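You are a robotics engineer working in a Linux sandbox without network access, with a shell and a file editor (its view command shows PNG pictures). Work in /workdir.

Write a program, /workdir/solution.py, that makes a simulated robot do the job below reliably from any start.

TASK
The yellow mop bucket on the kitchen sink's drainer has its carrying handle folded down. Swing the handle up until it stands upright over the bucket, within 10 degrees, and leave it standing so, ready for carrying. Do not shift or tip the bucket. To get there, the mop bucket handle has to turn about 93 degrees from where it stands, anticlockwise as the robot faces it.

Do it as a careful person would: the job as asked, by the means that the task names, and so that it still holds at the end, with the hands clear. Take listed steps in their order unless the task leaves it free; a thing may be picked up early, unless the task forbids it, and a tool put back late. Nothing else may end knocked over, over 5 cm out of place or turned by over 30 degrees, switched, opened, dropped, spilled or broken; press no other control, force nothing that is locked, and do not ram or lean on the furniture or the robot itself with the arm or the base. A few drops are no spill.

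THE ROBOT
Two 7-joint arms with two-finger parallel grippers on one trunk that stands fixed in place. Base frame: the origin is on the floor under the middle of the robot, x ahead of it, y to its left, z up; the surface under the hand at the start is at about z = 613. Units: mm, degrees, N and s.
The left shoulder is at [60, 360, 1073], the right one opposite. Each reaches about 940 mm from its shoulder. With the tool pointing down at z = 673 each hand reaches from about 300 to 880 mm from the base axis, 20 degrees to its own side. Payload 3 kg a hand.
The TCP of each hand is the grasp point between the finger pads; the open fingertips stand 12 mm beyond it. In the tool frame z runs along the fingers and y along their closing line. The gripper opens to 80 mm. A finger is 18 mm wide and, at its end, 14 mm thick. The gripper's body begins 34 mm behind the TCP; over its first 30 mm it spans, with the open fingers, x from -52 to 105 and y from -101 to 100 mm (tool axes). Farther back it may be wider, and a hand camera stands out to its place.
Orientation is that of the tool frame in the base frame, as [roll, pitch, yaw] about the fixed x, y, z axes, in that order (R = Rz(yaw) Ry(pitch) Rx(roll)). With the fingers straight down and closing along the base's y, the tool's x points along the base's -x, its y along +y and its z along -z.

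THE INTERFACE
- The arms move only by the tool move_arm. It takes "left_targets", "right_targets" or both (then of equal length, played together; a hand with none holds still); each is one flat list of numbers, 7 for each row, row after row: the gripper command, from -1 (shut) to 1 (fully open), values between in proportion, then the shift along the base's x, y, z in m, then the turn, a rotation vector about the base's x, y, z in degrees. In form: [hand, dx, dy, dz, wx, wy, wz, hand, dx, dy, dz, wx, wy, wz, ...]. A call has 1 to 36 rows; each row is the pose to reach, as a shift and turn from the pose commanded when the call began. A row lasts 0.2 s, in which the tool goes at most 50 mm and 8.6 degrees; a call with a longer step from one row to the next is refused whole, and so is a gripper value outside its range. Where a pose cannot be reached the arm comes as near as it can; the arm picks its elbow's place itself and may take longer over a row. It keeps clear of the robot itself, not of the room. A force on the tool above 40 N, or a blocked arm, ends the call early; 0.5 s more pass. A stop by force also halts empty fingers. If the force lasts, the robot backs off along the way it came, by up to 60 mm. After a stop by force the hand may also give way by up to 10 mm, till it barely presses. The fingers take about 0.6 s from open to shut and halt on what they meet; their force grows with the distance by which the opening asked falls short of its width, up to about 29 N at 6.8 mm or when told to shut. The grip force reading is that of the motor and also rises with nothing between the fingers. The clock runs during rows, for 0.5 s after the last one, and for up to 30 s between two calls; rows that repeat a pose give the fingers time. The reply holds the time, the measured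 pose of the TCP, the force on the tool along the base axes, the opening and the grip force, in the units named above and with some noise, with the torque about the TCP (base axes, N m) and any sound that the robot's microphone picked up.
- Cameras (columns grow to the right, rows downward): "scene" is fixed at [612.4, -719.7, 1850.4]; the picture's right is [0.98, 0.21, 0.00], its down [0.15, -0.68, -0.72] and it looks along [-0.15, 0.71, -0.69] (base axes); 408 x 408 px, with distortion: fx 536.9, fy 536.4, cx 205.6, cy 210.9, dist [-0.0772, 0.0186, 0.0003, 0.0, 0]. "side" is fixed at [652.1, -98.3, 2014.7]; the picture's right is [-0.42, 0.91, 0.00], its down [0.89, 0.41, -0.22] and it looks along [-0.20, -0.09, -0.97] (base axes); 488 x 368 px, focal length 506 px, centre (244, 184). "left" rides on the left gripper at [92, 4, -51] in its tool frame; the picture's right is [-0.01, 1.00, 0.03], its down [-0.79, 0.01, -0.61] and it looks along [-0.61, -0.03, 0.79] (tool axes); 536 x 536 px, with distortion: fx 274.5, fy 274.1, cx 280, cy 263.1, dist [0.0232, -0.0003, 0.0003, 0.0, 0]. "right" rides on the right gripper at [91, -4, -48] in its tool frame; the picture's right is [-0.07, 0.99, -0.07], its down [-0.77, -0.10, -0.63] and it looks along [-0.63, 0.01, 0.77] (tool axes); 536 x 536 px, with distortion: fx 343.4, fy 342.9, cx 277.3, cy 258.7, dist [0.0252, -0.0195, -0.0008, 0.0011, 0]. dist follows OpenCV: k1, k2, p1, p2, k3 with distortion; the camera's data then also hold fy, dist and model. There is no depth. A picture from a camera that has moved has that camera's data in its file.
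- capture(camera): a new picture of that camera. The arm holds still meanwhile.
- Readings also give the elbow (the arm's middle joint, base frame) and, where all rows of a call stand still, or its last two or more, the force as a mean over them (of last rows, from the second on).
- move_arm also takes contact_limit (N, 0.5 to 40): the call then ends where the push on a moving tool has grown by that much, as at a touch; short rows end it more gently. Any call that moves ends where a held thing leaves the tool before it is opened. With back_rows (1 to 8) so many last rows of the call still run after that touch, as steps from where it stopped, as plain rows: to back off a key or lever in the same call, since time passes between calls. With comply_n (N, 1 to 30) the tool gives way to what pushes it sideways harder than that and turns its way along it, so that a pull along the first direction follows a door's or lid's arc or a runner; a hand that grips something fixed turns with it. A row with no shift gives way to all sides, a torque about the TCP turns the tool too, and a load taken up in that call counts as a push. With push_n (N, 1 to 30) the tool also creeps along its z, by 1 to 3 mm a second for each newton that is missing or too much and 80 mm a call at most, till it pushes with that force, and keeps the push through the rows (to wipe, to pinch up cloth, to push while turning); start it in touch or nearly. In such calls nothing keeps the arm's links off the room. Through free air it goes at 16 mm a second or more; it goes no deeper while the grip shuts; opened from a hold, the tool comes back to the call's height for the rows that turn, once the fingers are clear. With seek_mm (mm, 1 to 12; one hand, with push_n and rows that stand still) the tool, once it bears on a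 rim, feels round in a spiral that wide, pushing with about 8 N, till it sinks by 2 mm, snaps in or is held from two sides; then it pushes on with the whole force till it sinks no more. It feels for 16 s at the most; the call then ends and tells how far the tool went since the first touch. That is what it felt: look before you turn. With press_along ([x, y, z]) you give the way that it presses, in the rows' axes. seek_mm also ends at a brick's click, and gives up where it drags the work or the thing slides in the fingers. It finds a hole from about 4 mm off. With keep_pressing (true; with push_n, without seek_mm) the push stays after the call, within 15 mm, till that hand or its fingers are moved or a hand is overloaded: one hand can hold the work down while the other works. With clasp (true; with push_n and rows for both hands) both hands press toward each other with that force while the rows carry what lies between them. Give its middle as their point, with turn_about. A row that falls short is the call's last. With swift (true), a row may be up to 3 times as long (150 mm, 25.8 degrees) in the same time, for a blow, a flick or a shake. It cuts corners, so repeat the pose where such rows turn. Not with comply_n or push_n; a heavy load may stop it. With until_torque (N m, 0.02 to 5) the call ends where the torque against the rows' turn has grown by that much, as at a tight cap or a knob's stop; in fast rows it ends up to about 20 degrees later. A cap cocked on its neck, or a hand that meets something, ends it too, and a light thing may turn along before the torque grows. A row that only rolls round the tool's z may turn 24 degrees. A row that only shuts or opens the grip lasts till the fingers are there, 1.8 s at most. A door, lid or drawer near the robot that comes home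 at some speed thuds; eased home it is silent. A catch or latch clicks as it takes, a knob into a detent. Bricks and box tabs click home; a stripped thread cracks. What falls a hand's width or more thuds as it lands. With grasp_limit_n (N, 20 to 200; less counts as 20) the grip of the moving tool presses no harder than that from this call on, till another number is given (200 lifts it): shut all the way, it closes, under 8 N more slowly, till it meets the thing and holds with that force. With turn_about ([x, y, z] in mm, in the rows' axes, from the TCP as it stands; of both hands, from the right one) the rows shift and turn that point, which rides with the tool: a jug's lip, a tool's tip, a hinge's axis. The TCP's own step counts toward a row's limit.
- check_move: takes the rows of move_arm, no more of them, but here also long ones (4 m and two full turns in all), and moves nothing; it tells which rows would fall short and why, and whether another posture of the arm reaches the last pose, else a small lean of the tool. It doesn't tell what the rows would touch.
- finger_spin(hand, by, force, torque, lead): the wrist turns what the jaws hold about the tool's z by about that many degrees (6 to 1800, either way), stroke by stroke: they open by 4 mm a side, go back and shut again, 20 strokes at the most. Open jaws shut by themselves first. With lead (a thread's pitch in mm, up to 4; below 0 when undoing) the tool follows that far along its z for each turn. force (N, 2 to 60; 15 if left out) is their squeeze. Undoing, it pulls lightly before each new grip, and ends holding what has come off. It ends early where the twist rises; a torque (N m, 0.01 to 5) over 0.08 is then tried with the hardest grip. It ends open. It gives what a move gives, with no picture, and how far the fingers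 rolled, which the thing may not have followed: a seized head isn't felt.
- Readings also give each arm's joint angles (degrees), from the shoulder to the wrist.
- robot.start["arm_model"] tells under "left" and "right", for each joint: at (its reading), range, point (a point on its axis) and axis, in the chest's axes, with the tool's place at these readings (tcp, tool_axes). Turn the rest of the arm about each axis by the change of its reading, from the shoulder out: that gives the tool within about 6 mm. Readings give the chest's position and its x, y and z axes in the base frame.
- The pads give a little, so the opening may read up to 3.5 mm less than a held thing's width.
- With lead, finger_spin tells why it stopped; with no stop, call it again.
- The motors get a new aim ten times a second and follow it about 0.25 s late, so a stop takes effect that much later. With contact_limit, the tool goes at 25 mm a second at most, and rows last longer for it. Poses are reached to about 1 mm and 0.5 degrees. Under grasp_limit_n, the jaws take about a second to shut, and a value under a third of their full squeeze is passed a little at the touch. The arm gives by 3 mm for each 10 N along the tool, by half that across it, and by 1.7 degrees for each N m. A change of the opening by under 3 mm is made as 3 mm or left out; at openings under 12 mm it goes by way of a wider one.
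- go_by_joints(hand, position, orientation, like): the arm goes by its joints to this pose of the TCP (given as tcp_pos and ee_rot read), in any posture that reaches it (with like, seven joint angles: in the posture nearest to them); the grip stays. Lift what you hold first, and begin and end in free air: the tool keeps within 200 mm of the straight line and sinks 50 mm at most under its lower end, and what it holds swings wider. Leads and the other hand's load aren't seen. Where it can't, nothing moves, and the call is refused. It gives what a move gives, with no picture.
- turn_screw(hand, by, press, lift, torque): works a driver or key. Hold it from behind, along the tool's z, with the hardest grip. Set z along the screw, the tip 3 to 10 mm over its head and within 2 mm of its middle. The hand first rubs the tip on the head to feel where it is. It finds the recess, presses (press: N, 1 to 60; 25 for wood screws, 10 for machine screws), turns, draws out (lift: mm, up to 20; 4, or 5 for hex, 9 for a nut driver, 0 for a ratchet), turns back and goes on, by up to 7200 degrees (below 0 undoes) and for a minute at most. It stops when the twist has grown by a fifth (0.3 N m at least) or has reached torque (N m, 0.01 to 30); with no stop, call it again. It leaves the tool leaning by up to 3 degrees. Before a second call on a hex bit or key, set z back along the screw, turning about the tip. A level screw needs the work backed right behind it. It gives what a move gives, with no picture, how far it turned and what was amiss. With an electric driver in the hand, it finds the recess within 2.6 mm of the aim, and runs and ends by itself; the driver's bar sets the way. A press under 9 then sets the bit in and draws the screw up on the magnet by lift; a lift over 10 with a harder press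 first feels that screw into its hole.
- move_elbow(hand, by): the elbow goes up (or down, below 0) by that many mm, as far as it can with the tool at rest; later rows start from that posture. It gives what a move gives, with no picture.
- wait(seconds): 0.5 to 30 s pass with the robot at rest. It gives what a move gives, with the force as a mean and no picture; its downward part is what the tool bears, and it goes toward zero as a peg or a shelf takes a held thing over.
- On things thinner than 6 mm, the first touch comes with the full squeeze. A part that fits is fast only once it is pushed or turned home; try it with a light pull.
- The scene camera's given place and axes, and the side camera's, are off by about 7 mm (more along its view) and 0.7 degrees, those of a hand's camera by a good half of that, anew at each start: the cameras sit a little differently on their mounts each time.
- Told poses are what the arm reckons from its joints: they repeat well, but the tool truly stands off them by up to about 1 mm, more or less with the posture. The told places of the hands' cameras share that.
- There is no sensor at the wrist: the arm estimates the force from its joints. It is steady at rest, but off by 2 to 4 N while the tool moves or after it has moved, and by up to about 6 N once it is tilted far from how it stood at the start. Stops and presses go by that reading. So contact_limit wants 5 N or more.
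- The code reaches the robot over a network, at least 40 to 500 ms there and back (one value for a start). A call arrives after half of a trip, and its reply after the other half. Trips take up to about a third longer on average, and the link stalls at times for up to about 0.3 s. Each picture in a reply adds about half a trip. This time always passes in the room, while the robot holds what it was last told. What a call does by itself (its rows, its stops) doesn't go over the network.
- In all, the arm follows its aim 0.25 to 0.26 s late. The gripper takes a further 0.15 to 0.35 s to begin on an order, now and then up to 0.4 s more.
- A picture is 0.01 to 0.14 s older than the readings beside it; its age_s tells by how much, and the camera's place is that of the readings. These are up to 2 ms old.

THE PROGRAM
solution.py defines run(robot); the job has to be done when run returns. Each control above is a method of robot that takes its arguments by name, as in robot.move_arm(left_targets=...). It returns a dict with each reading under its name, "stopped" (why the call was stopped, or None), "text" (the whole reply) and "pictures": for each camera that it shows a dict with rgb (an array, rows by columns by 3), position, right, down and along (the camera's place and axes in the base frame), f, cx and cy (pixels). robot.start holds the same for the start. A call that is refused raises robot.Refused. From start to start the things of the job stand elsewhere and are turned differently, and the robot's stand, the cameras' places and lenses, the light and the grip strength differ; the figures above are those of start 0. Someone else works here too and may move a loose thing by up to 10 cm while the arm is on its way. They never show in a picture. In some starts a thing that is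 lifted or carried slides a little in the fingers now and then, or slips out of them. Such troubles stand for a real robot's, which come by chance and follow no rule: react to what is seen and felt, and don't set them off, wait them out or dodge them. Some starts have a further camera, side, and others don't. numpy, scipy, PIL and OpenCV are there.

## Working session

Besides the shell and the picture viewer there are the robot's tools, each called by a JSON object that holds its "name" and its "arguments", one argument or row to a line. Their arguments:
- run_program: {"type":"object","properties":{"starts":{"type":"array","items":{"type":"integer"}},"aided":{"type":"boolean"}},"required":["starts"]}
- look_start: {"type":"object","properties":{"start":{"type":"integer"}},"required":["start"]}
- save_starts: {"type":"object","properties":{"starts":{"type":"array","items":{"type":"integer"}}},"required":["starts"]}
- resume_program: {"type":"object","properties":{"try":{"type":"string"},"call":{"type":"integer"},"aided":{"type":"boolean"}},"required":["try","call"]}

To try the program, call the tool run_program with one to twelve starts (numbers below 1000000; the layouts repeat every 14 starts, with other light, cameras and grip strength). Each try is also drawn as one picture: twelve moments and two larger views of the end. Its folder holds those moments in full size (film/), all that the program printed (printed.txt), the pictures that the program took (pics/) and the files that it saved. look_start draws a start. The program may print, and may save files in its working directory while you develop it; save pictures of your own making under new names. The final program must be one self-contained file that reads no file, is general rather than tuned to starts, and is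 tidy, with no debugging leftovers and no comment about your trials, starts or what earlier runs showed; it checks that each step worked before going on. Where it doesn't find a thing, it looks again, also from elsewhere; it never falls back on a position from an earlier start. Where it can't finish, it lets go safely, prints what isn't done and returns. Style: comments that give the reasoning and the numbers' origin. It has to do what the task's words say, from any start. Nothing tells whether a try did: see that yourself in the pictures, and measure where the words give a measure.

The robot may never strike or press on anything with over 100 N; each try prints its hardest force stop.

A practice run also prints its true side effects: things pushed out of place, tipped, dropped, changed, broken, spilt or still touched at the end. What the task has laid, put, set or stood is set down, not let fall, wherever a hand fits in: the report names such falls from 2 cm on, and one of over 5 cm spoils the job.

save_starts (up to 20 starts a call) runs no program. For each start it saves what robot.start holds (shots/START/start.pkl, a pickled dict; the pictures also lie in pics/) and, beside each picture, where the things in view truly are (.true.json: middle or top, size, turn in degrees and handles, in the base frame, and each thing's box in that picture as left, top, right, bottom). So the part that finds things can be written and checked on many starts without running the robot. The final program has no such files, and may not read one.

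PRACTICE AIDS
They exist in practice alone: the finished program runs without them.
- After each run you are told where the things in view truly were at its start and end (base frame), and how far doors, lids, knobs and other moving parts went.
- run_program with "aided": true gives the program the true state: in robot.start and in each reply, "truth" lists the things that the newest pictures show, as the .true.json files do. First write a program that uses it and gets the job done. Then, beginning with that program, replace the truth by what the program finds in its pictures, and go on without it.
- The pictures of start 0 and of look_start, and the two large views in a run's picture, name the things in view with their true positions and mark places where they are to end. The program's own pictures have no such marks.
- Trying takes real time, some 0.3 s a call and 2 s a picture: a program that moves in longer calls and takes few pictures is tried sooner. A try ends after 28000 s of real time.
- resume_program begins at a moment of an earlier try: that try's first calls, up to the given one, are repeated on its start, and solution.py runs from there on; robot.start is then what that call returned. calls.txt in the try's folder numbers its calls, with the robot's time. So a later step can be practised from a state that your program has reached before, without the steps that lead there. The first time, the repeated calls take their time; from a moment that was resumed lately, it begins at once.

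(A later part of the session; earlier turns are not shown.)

View /workdir/runs/014_start1400/film.png

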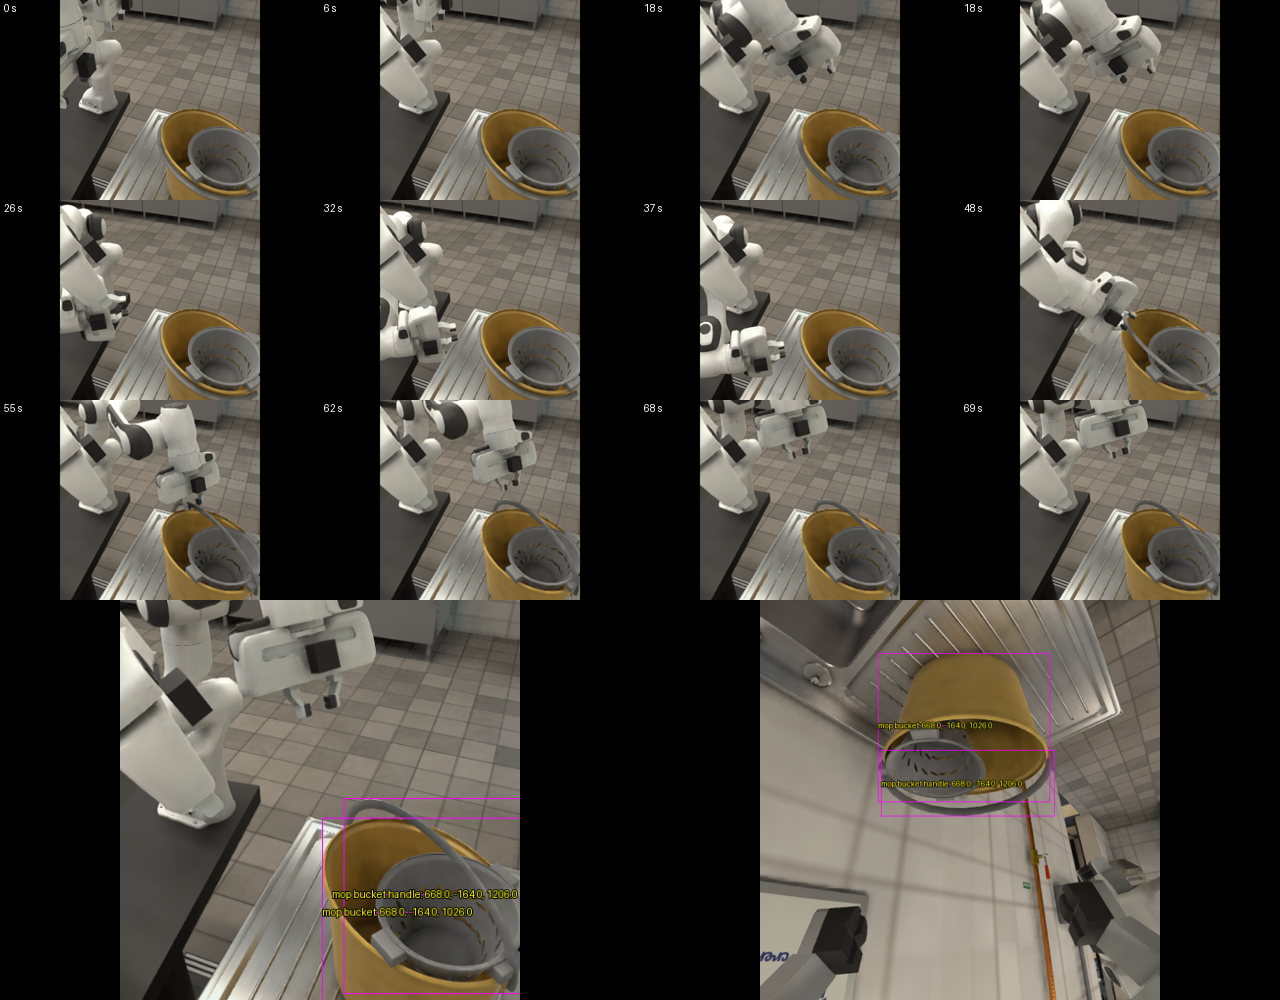

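View /workdir/runs/014_start1405/film.png

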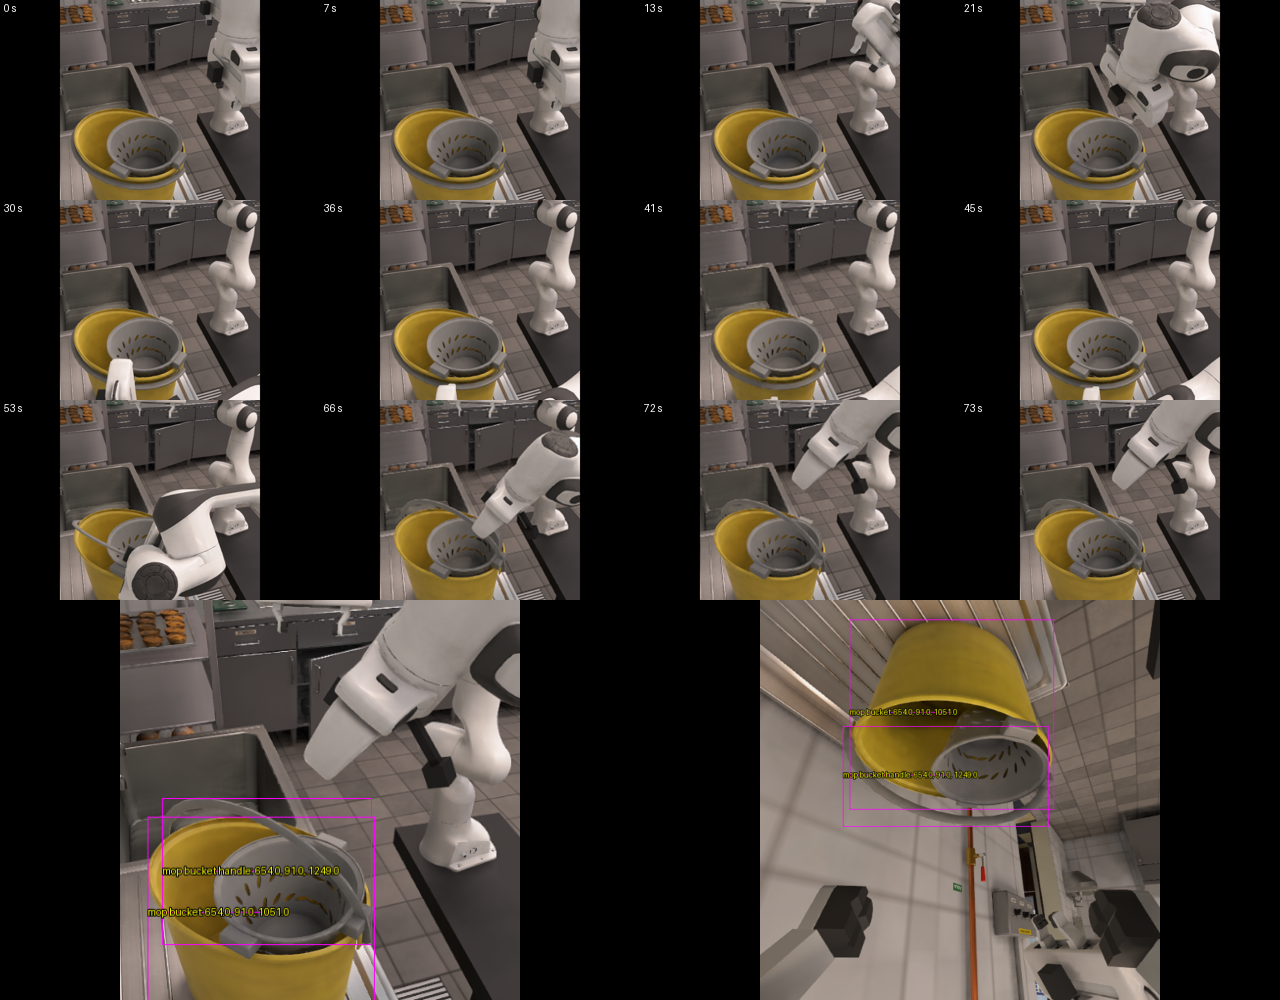

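```bash
cd /workdir && python3 -c "
import random
random.seed(5)
L=[12,13]+list(range(14))*4
s=[14*random.randrange(10,70000)+k for k in L]
for i in range(0,len(s),12): print(s[i:i+12])
"; ls runs/014_start1400/pics | head -8
```

```text
[468886, 658055, 972762, 53355, 854562, 457145, 95288, 287957, 207878, 682381, 860882, 452601]
[698834, 187261, 457672, 24205, 397838, 749099, 512990, 334253, 714760, 293011, 132138, 254779]
[816418, 232633, 242812, 3399, 9896, 384495, 395542, 304487, 305636, 531009, 575684, 365097]
[375906, 333501, 361418, 703355, 548418, 39729, 662926, 761501, 304668, 267499, 484234, 119661]
[609088, 553131, 6348, 620179, 121290, 568913, 652214, 561775, 882320, 579627]
000_left.json
000_left.png
000_right.json
000_right.png
000_scene.json
000_scene.png
000_side.json
000_side.png
```

{"name": "run_program", "arguments": {
  "starts": [468886,658055,972762,53355,854562,457145,95288,287957,207878,682381,860882,452601]
}}

```text
start 468886: the program ran to its end; ended at 76 s after 66 calls; force stops 0; side effects: none; picture: runs/015_start468886/film.png
truly, at the start (base frame, mm): mop bucket handle middle [664.0, 131.0, 1113.0], turned to 93.0 degrees (shut 93.0, open -93.0); mop bucket middle [624.0, 54.0, 1023.0], turned 152.0 degrees
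truly, at the end (base frame, mm): mop bucket handle middle [624.0, 54.0, 1203.0], turned to 0.0 degrees (shut 93.0, open -93.0); mop bucket middle [624.0, 54.0, 1023.0], turned 152.0 degrees
truly, parts that move: mop bucket handle turns from 93 (shut) to -93 (open) degrees: 93 at the start, -0 to 93 on the way, 0 at the end
Done: the handle stands 0.1 degrees off upright.

start 658055: the program ran to its end; ended at 68 s after 66 calls; force stops 0; side effects: none; picture: runs/015_start658055/film.png
truly, at the start (base frame, mm): mop bucket handle middle [661.0, -147.0, 1145.0], turned to 93.0 degrees (shut 93.0, open -93.0)
truly, at the end (base frame, mm): mop bucket handle middle [576.0, -187.0, 1243.0], turned to -0.2 degrees (shut 93.0, open -93.0); mop bucket middle [577.0, -187.0, 1048.0], turned 115.0 degrees
truly, parts that move: mop bucket handle turns from 93 (shut) to -93 (open) degrees: 93 at the start, -0.2 to 93 on the way, -0.2 at the end
Done: the handle stands 0.1 degrees off upright.

start 972762: the program ran to its end; ended at 82 s after 66 calls; force stops 0; side effects: none; picture: runs/015_start972762/film.png
truly, at the start (base frame, mm): mop bucket handle middle [610.0, -228.0, 1115.0], turned to 93.0 degrees (shut 93.0, open -93.0)
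truly, at the end (base frame, mm): mop bucket handle middle [669.0, -164.0, 1206.0], turned to -0.4 degrees (shut 93.0, open -93.0); mop bucket middle [668.0, -164.0, 1026.0], turned -43.0 degrees
truly, parts that move: mop bucket handle turns from 93 (shut) to -93 (open) degrees: 93 at the start, -0.4 to 93 on the way, -0.4 at the end
Done: the handle stands 0.6 degrees off upright.

start 53355: the program ran to its end; ended at 86 s after 66 calls; force stops 0; side effects: none; picture: runs/015_start53355/film.png
truly, at the start (base frame, mm): mop bucket handle middle [777.0, -158.0, 1124.0], turned to 93.0 degrees (shut 93.0, open -93.0)
truly, at the end (base frame, mm): mop bucket handle middle [763.0, -69.0, 1220.0], turned to 0.3 degrees (shut 93.0, open -93.0); mop bucket middle [763.0, -69.0, 1030.0], turned 8.0 degrees
truly, parts that move: mop bucket handle turns from 93 (shut) to -93 (open) degrees: 93 at the start, 0.3 to 93 on the way, 0.3 at the end; kitchen sink hot tap head turns from 0 (shut) to 85 (open) degrees: 0 at the start, 0 to 0 on the way, 0 at the end
Done: the handle stands 0.4 degrees off upright.

start 854562: the program ran to its end; ended at 99 s after 66 calls; force stops 0; side effects: none; picture: runs/015_start854562/film.png
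truly, at the start (base frame, mm): mop bucket handle middle [500.0, -152.0, 1136.0], turned to 93.0 degrees (shut 93.0, open -93.0)
truly, at the end (base frame, mm): mop bucket handle middle [590.0, -169.0, 1233.0], turned to 0.0 degrees (shut 93.0, open -93.0); mop bucket middle [590.0, -169.0, 1041.0], turned -101.0 degrees
truly, parts that move: mop bucket handle turns from 93 (shut) to -93 (open) degrees: 93 at the start, 0 to 93 on the way, 0 at the end
Done: the handle stands 0.2 degrees off upright.

start 457145: the program ran to its end; ended at 74 s after 66 calls; force stops 0; side effects: none; picture: runs/015_start457145/film.png
truly, at the start (base frame, mm): mop bucket handle middle [635.0, -363.0, 1154.0], turned to 93.0 degrees (shut 93.0, open -93.0)
truly, at the end (base frame, mm): mop bucket handle middle [636.0, -264.0, 1258.0], turned to 0.1 degrees (shut 93.0, open -93.0); mop bucket middle [636.0, -264.0, 1051.0], turned -1.0 degrees
truly, parts that move: mop bucket handle turns from 93 (shut) to -93 (open) degrees: 93 at the start, 0.1 to 93 on the way, 0.1 at the end; kitchen sink hot tap head turns from 0 (shut) to 85 (open) degrees: 0 at the start, 0 to 0 on the way, 0 at the end; kitchen sink cold tap head turns from 0 (shut) to 85 (open) degrees: 0 at the start, 0 to 0 on the way, 0 at the end
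Done: the handle stands 0.1 degrees off upright.

start 95288: the program ran to its end; ended at 70 s after 66 calls; force stops 0; side effects: none; picture: runs/015_start95288/film.png
truly, at the start (base frame, mm): mop bucket handle middle [519.0, -210.0, 1116.0], turned to 93.0 degrees (shut 93.0, open -93.0); mop bucket middle [584.0, -152.0, 1025.0], turned -48.0 degrees
truly, at the end (base frame, mm): mop bucket handle middle [584.0, -152.0, 1208.0], turned to -0.1 degrees (shut 93.0, open -93.0); mop bucket middle [584.0, -152.0, 1025.0], turned -48.0 degrees
truly, parts that move: mop bucket handle turns from 93 (shut) to -93 (open) degrees: 93 at the start, -0.1 to 93 on the way, -0.1 at the end
Done: the handle stands 0.3 degrees off upright.

start 287957: the program ran to its end; ended at 86 s after 66 calls; force stops 0; side effects: none; picture: runs/015_start287957/film.png
truly, at the start (base frame, mm): mop bucket handle middle [721.0, 157.0, 1149.0], turned to 93.0 degrees (shut 93.0, open -93.0)
truly, at the end (base frame, mm): mop bucket handle middle [654.0, 91.0, 1249.0], turned to 0.3 degrees (shut 93.0, open -93.0); mop bucket middle [654.0, 91.0, 1051.0], turned 135.0 degrees
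truly, parts that move: mop bucket handle turns from 93 (shut) to -93 (open) degrees: 93 at the start, 0.2 to 93 on the way, 0.3 at the end
Done: the handle stands 0.2 degrees off upright.

start 207878: the program ran to its end; ended at 75 s after 66 calls; force stops 0; side effects: none; picture: runs/015_start207878/film.png
truly, at the start (base frame, mm): mop bucket handle middle [695.0, -28.0, 1149.0], turned to 93.0 degrees (shut 93.0, open -93.0)
truly, at the end (base frame, mm): mop bucket handle middle [767.0, -96.0, 1254.0], turned to 0.3 degrees (shut 93.0, open -93.0); mop bucket middle [767.0, -97.0, 1045.0], turned -134.0 degrees
truly, parts that move: mop bucket handle turns from 93 (shut) to -93 (open) degrees: 93 at the start, 0.3 to 93 on the way, 0.3 at the end
Done: the handle stands 0.1 degrees off upright.

start 682381: the program ran to its end; ended at 74 s after 66 calls; force stops 0; side effects: none; picture: runs/015_start682381/film.png
truly, at the start (base frame, mm): mop bucket handle middle [705.0, 9.0, 1141.0], turned to 93.0 degrees (shut 93.0, open -93.0)
truly, at the end (base frame, mm): mop bucket handle middle [765.0, 80.0, 1239.0], turned to 0.1 degrees (shut 93.0, open -93.0); mop bucket middle [765.0, 80.0, 1045.0], turned -41.0 degrees
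truly, parts that move: mop bucket handle turns from 93 (shut) to -93 (open) degrees: 93 at the start, 0.1 to 93 on the way, 0.1 at the end
Done: the handle stands 0.1 degrees off upright.

start 860882: the program ran to its end; ended at 71 s after 66 calls; force stops 0; side effects: none; picture: runs/015_start860882/film.png
truly, at the start (base frame, mm): mop bucket handle middle [493.0, -51.0, 1128.0], turned to 93.0 degrees (shut 93.0, open -93.0); mop bucket middle [579.0, -51.0, 1038.0], turned -90.0 degrees
truly, at the end (base frame, mm): mop bucket handle middle [580.0, -51.0, 1220.0], turned to -0.0 degrees (shut 93.0, open -93.0); mop bucket middle [579.0, -51.0, 1038.0], turned -90.0 degrees
truly, parts that move: mop bucket handle turns from 93 (shut) to -93 (open) degrees: 93 at the start, -0.1 to 93 on the way, -0 at the end
Done: the handle stands 0.2 degrees off upright.

start 452601: the program ran to its end; ended at 101 s after 66 calls; force stops 0; side effects: none; picture: runs/015_start452601/film.png
truly, at the start (base frame, mm): mop bucket handle middle [580.0, 74.0, 1150.0], turned to 93.0 degrees (shut 93.0, open -93.0)
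truly, at the end (base frame, mm): mop bucket handle middle [659.0, 17.0, 1253.0], turned to 0.3 degrees (shut 93.0, open -93.0); mop bucket middle [659.0, 17.0, 1048.0], turned -126.0 degrees
truly, parts that move: mop bucket handle turns from 93 (shut) to -93 (open) degrees: 93 at the start, 0.2 to 93 on the way, 0.3 at the end
Done: the handle stands 0.1 degrees off upright.
```

```bash
cd /workdir && for d in runs/014* runs/015*; do ls $d/pics | grep -c side; done | sort | uniq -c; ls shots | wc -l; ls shots/*/pics/*side*.png | wc -l; cat runs/015_start452601/calls.txt | cut -c1-150 | grep -v capture
```

```text
     24 22
40
40
1 3.5 s check_move
2 7.3 s move_arm
7 11.4 s check_move
8 14.6 s move_arm
13 18.8 s check_move
14 24.9 s move_arm
19 29.6 s check_move
20 34.0 s move_arm
21 36.8 s move_arm
26 40.6 s check_move
27 45.8 s move_arm
32 49.8 s check_move
33 54.2 s move_arm
38 58.1 s check_move
39 60.3 s move_arm
44 64.3 s check_move
45 66.5 s move_arm
46 71.8 s move_arm
51 77.0 s move_arm
52 81.7 s move_arm
53 84.1 s move_arm
54 86.5 s move_arm
55 89.0 s move_arm
60 93.1 s check_move
61 95.5 s move_arm
62 98.5 s wait
```

{"name": "run_program", "arguments": {
  "starts": [698834,187261,457672,24205,397838,749099,512990,334253,714760,293011,132138,254779]
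}}

```text
start 698834: the program ran to its end; ended at 83 s after 66 calls; force stops 0; side effects: none; picture: runs/016_start698834/film.png
truly, at the start (base frame, mm): mop bucket handle middle [658.0, 155.0, 1129.0], turned to 93.0 degrees (shut 93.0, open -93.0)
truly, at the end (base frame, mm): mop bucket handle middle [706.0, 75.0, 1227.0], turned to 0.1 degrees (shut 93.0, open -93.0); mop bucket middle [707.0, 75.0, 1032.0], turned -149.0 degrees
truly, parts that move: mop bucket handle turns from 93 (shut) to -93 (open) degrees: 93 at the start, 0.1 to 93 on the way, 0.1 at the end
Done: the handle stands 0.0 degrees off upright.

start 187261: the program ran to its end; ended at 97 s after 66 calls; force stops 0; side effects: none; picture: runs/016_start187261/film.png
truly, at the start (base frame, mm): mop bucket handle middle [675.0, -237.0, 1123.0], turned to 93.0 degrees (shut 93.0, open -93.0)
truly, at the end (base frame, mm): mop bucket handle middle [660.0, -152.0, 1214.0], turned to 0.2 degrees (shut 93.0, open -93.0); mop bucket middle [660.0, -152.0, 1033.0], turned 10.0 degrees
truly, parts that move: mop bucket handle turns from 93 (shut) to -93 (open) degrees: 93 at the start, 0.1 to 93 on the way, 0.2 at the end; kitchen sink hot tap head turns from 0 (shut) to 85 (open) degrees: 0 at the start, 0 to 0 on the way, 0 at the end
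Done: the handle stands 0.2 degrees off upright.

start 457672: the program ran to its end; ended at 77 s after 66 calls; force stops 0; side effects: none; picture: runs/016_start457672/film.png
truly, at the start (base frame, mm): mop bucket handle middle [664.0, 131.0, 1113.0], turned to 93.0 degrees (shut 93.0, open -93.0)
truly, at the end (base frame, mm): mop bucket handle middle [624.0, 54.0, 1203.0], turned to -0.2 degrees (shut 93.0, open -93.0); mop bucket middle [624.0, 54.0, 1023.0], turned 152.0 degrees
truly, parts that move: mop bucket handle turns from 93 (shut) to -93 (open) degrees: 93 at the start, -0.2 to 93 on the way, -0.2 at the end
Done: the handle stands 0.1 degrees off upright.

start 24205: the program ran to its end; ended at 79 s after 66 calls; force stops 0; side effects: none; picture: runs/016_start24205/film.png
truly, at the start (base frame, mm): mop bucket handle middle [661.0, -147.0, 1145.0], turned to 93.0 degrees (shut 93.0, open -93.0)
truly, at the end (base frame, mm): mop bucket handle middle [577.0, -186.0, 1243.0], turned to 0.0 degrees (shut 93.0, open -93.0); mop bucket middle [577.0, -186.0, 1048.0], turned 115.0 degrees
truly, parts that move: mop bucket handle turns from 93 (shut) to -93 (open) degrees: 93 at the start, -0 to 93 on the way, 0 at the end
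Done: the handle stands 0.2 degrees off upright.

start 397838: the program ran to its end; ended at 71 s after 66 calls; force stops 0; side effects: none; picture: runs/016_start397838/film.png
truly, at the start (base frame, mm): mop bucket handle middle [610.0, -228.0, 1115.0], turned to 93.0 degrees (shut 93.0, open -93.0)
truly, at the end (base frame, mm): mop bucket handle middle [668.0, -164.0, 1206.0], turned to 0.1 degrees (shut 93.0, open -93.0); mop bucket middle [668.0, -164.0, 1026.0], turned -42.0 degrees
truly, parts that move: mop bucket handle turns from 93 (shut) to -93 (open) degrees: 93 at the start, 0.1 to 93 on the way, 0.1 at the end
Done: the handle stands 0.1 degrees off upright.

start 749099: the program ran to its end; ended at 75 s after 66 calls; force stops 0; side effects: none; picture: runs/016_start749099/film.png
truly, at the start (base frame, mm): mop bucket handle middle [777.0, -158.0, 1124.0], turned to 93.0 degrees (shut 93.0, open -93.0)
truly, at the end (base frame, mm): mop bucket handle middle [763.0, -69.0, 1220.0], turned to 0.2 degrees (shut 93.0, open -93.0); mop bucket middle [763.0, -69.0, 1030.0], turned 8.0 degrees
truly, parts that move: mop bucket handle turns from 93 (shut) to -93 (open) degrees: 93 at the start, 0.2 to 93 on the way, 0.2 at the end; kitchen sink hot tap head turns from 0 (shut) to 85 (open) degrees: 0 at the start, 0 to 0 on the way, 0 at the end
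Done: the handle stands 0.1 degrees off upright.

start 512990: the program ran to its end; ended at 71 s after 66 calls; force stops 0; side effects: none; picture: runs/016_start512990/film.png
truly, at the start (base frame, mm): mop bucket handle middle [500.0, -151.0, 1136.0], turned to 93.0 degrees (shut 93.0, open -93.0)
truly, at the end (base frame, mm): mop bucket handle middle [590.0, -169.0, 1233.0], turned to 0.0 degrees (shut 93.0, open -93.0); mop bucket middle [590.0, -169.0, 1041.0], turned -101.0 degrees
truly, parts that move: mop bucket handle turns from 93 (shut) to -93 (open) degrees: 93 at the start, 0 to 93 on the way, 0 at the end
Done: the handle stands 0.3 degrees off upright.

start 334253: the program ran to its end; ended at 98 s after 66 calls; force stops 0; side effects: none; picture: runs/016_start334253/film.png
truly, at the start (base frame, mm): mop bucket handle middle [635.0, -363.0, 1154.0], turned to 93.0 degrees (shut 93.0, open -93.0)
truly, at the end (base frame, mm): mop bucket handle middle [636.0, -264.0, 1258.0], turned to 0.3 degrees (shut 93.0, open -93.0); mop bucket middle [636.0, -264.0, 1051.0], turned -1.0 degrees
truly, parts that move: mop bucket handle turns from 93 (shut) to -93 (open) degrees: 93 at the start, 0.3 to 93 on the way, 0.3 at the end; kitchen sink hot tap head turns from 0 (shut) to 85 (open) degrees: 0 at the start, 0 to 0 on the way, 0 at the end; kitchen sink cold tap head turns from 0 (shut) to 85 (open) degrees: 0 at the start, 0 to 0 on the way, 0 at the end
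Done: the handle stands 0.3 degrees off upright.

start 714760: the program ran to its end; ended at 78 s after 66 calls; force stops 0; side effects: none; picture: runs/016_start714760/film.png
truly, at the start (base frame, mm): mop bucket handle middle [519.0, -210.0, 1116.0], turned to 93.0 degrees (shut 93.0, open -93.0)
truly, at the end (base frame, mm): mop bucket handle middle [584.0, -151.0, 1208.0], turned to -0.1 degrees (shut 93.0, open -93.0); mop bucket middle [584.0, -152.0, 1025.0], turned -48.0 degrees
truly, parts that move: mop bucket handle turns from 93 (shut) to -93 (open) degrees: 93 at the start, -0.2 to 93 on the way, -0.1 at the end
Done: the handle stands 0.3 degrees off upright.

start 293011: the program ran to its end; ended at 85 s after 66 calls; force stops 0; side effects: none; picture: runs/016_start293011/film.png
truly, at the start (base frame, mm): mop bucket handle middle [721.0, 157.0, 1149.0], turned to 93.0 degrees (shut 93.0, open -93.0)
truly, at the end (base frame, mm): mop bucket handle middle [654.0, 91.0, 1249.0], turned to 0.0 degrees (shut 93.0, open -93.0); mop bucket middle [654.0, 91.0, 1051.0], turned 135.0 degrees
truly, parts that move: mop bucket handle turns from 93 (shut) to -93 (open) degrees: 93 at the start, 0 to 93 on the way, 0 at the end
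Done: the handle stands 0.1 degrees off upright.

start 132138: the program ran to its end; ended at 72 s after 66 calls; force stops 0; side effects: none; picture: runs/016_start132138/film.png
truly, at the start (base frame, mm): mop bucket handle middle [695.0, -28.0, 1149.0], turned to 93.0 degrees (shut 93.0, open -93.0)
truly, at the end (base frame, mm): mop bucket handle middle [767.0, -96.0, 1254.0], turned to 0.2 degrees (shut 93.0, open -93.0); mop bucket middle [767.0, -97.0, 1045.0], turned -134.0 degrees
truly, parts that move: mop bucket handle turns from 93 (shut) to -93 (open) degrees: 93 at the start, 0.2 to 93 on the way, 0.2 at the end
Done: the handle stands 0.1 degrees off upright.

start 254779: the program ran to its end; ended at 72 s after 66 calls; force stops 0; side effects: none; picture: runs/016_start254779/film.png
truly, at the start (base frame, mm): mop bucket handle middle [705.0, 9.0, 1141.0], turned to 93.0 degrees (shut 93.0, open -93.0)
truly, at the end (base frame, mm): mop bucket handle middle [765.0, 80.0, 1239.0], turned to 0.2 degrees (shut 93.0, open -93.0); mop bucket middle [765.0, 80.0, 1045.0], turned -41.0 degrees
truly, parts that move: mop bucket handle turns from 93 (shut) to -93 (open) degrees: 93 at the start, 0.2 to 93 on the way, 0.2 at the end
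Done: the handle stands 0.1 degrees off upright.
```

View /workdir/runs/016_start334253/film.png

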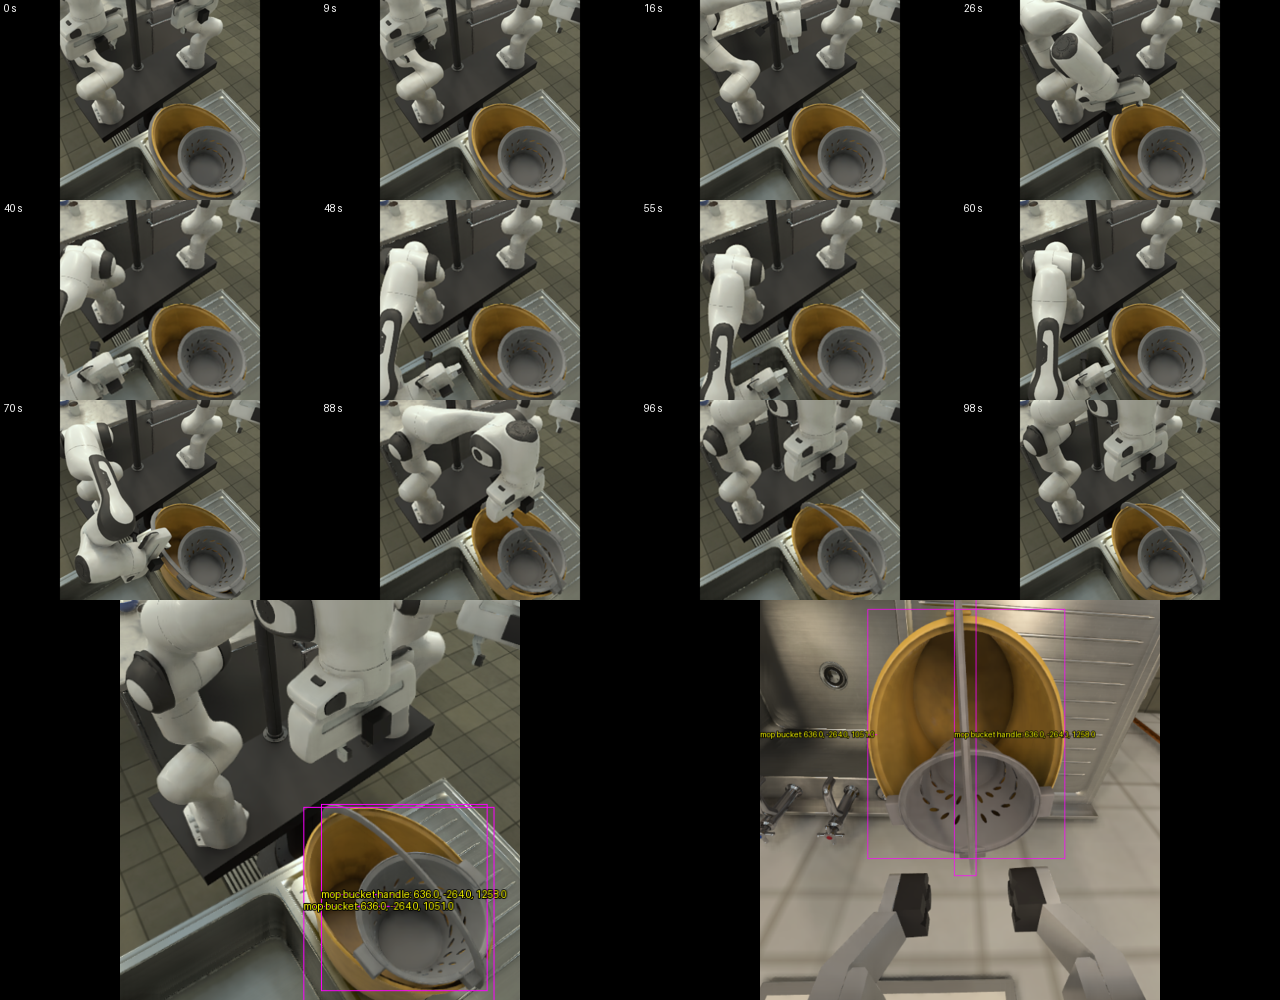

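```bash
cd /workdir && cat dev/p1.py dev/p2.py | cmp - solution.py && echo same && grep -n "print(" solution.py; tail -3 solution.py; cat runs/01[456]*/printed.txt | grep -c Done; cat runs/01[456]*/printed.txt | grep -c Setback
```

```text
same
978:                print(f"Setback: {why}.")
985:            print(f"Done: the handle stands {self.lean:.1f} degrees off upright.")
987:            print("Not done: the handle wasn't seen standing upright.")

def run(robot):
    Job(robot).run()
36
0
```

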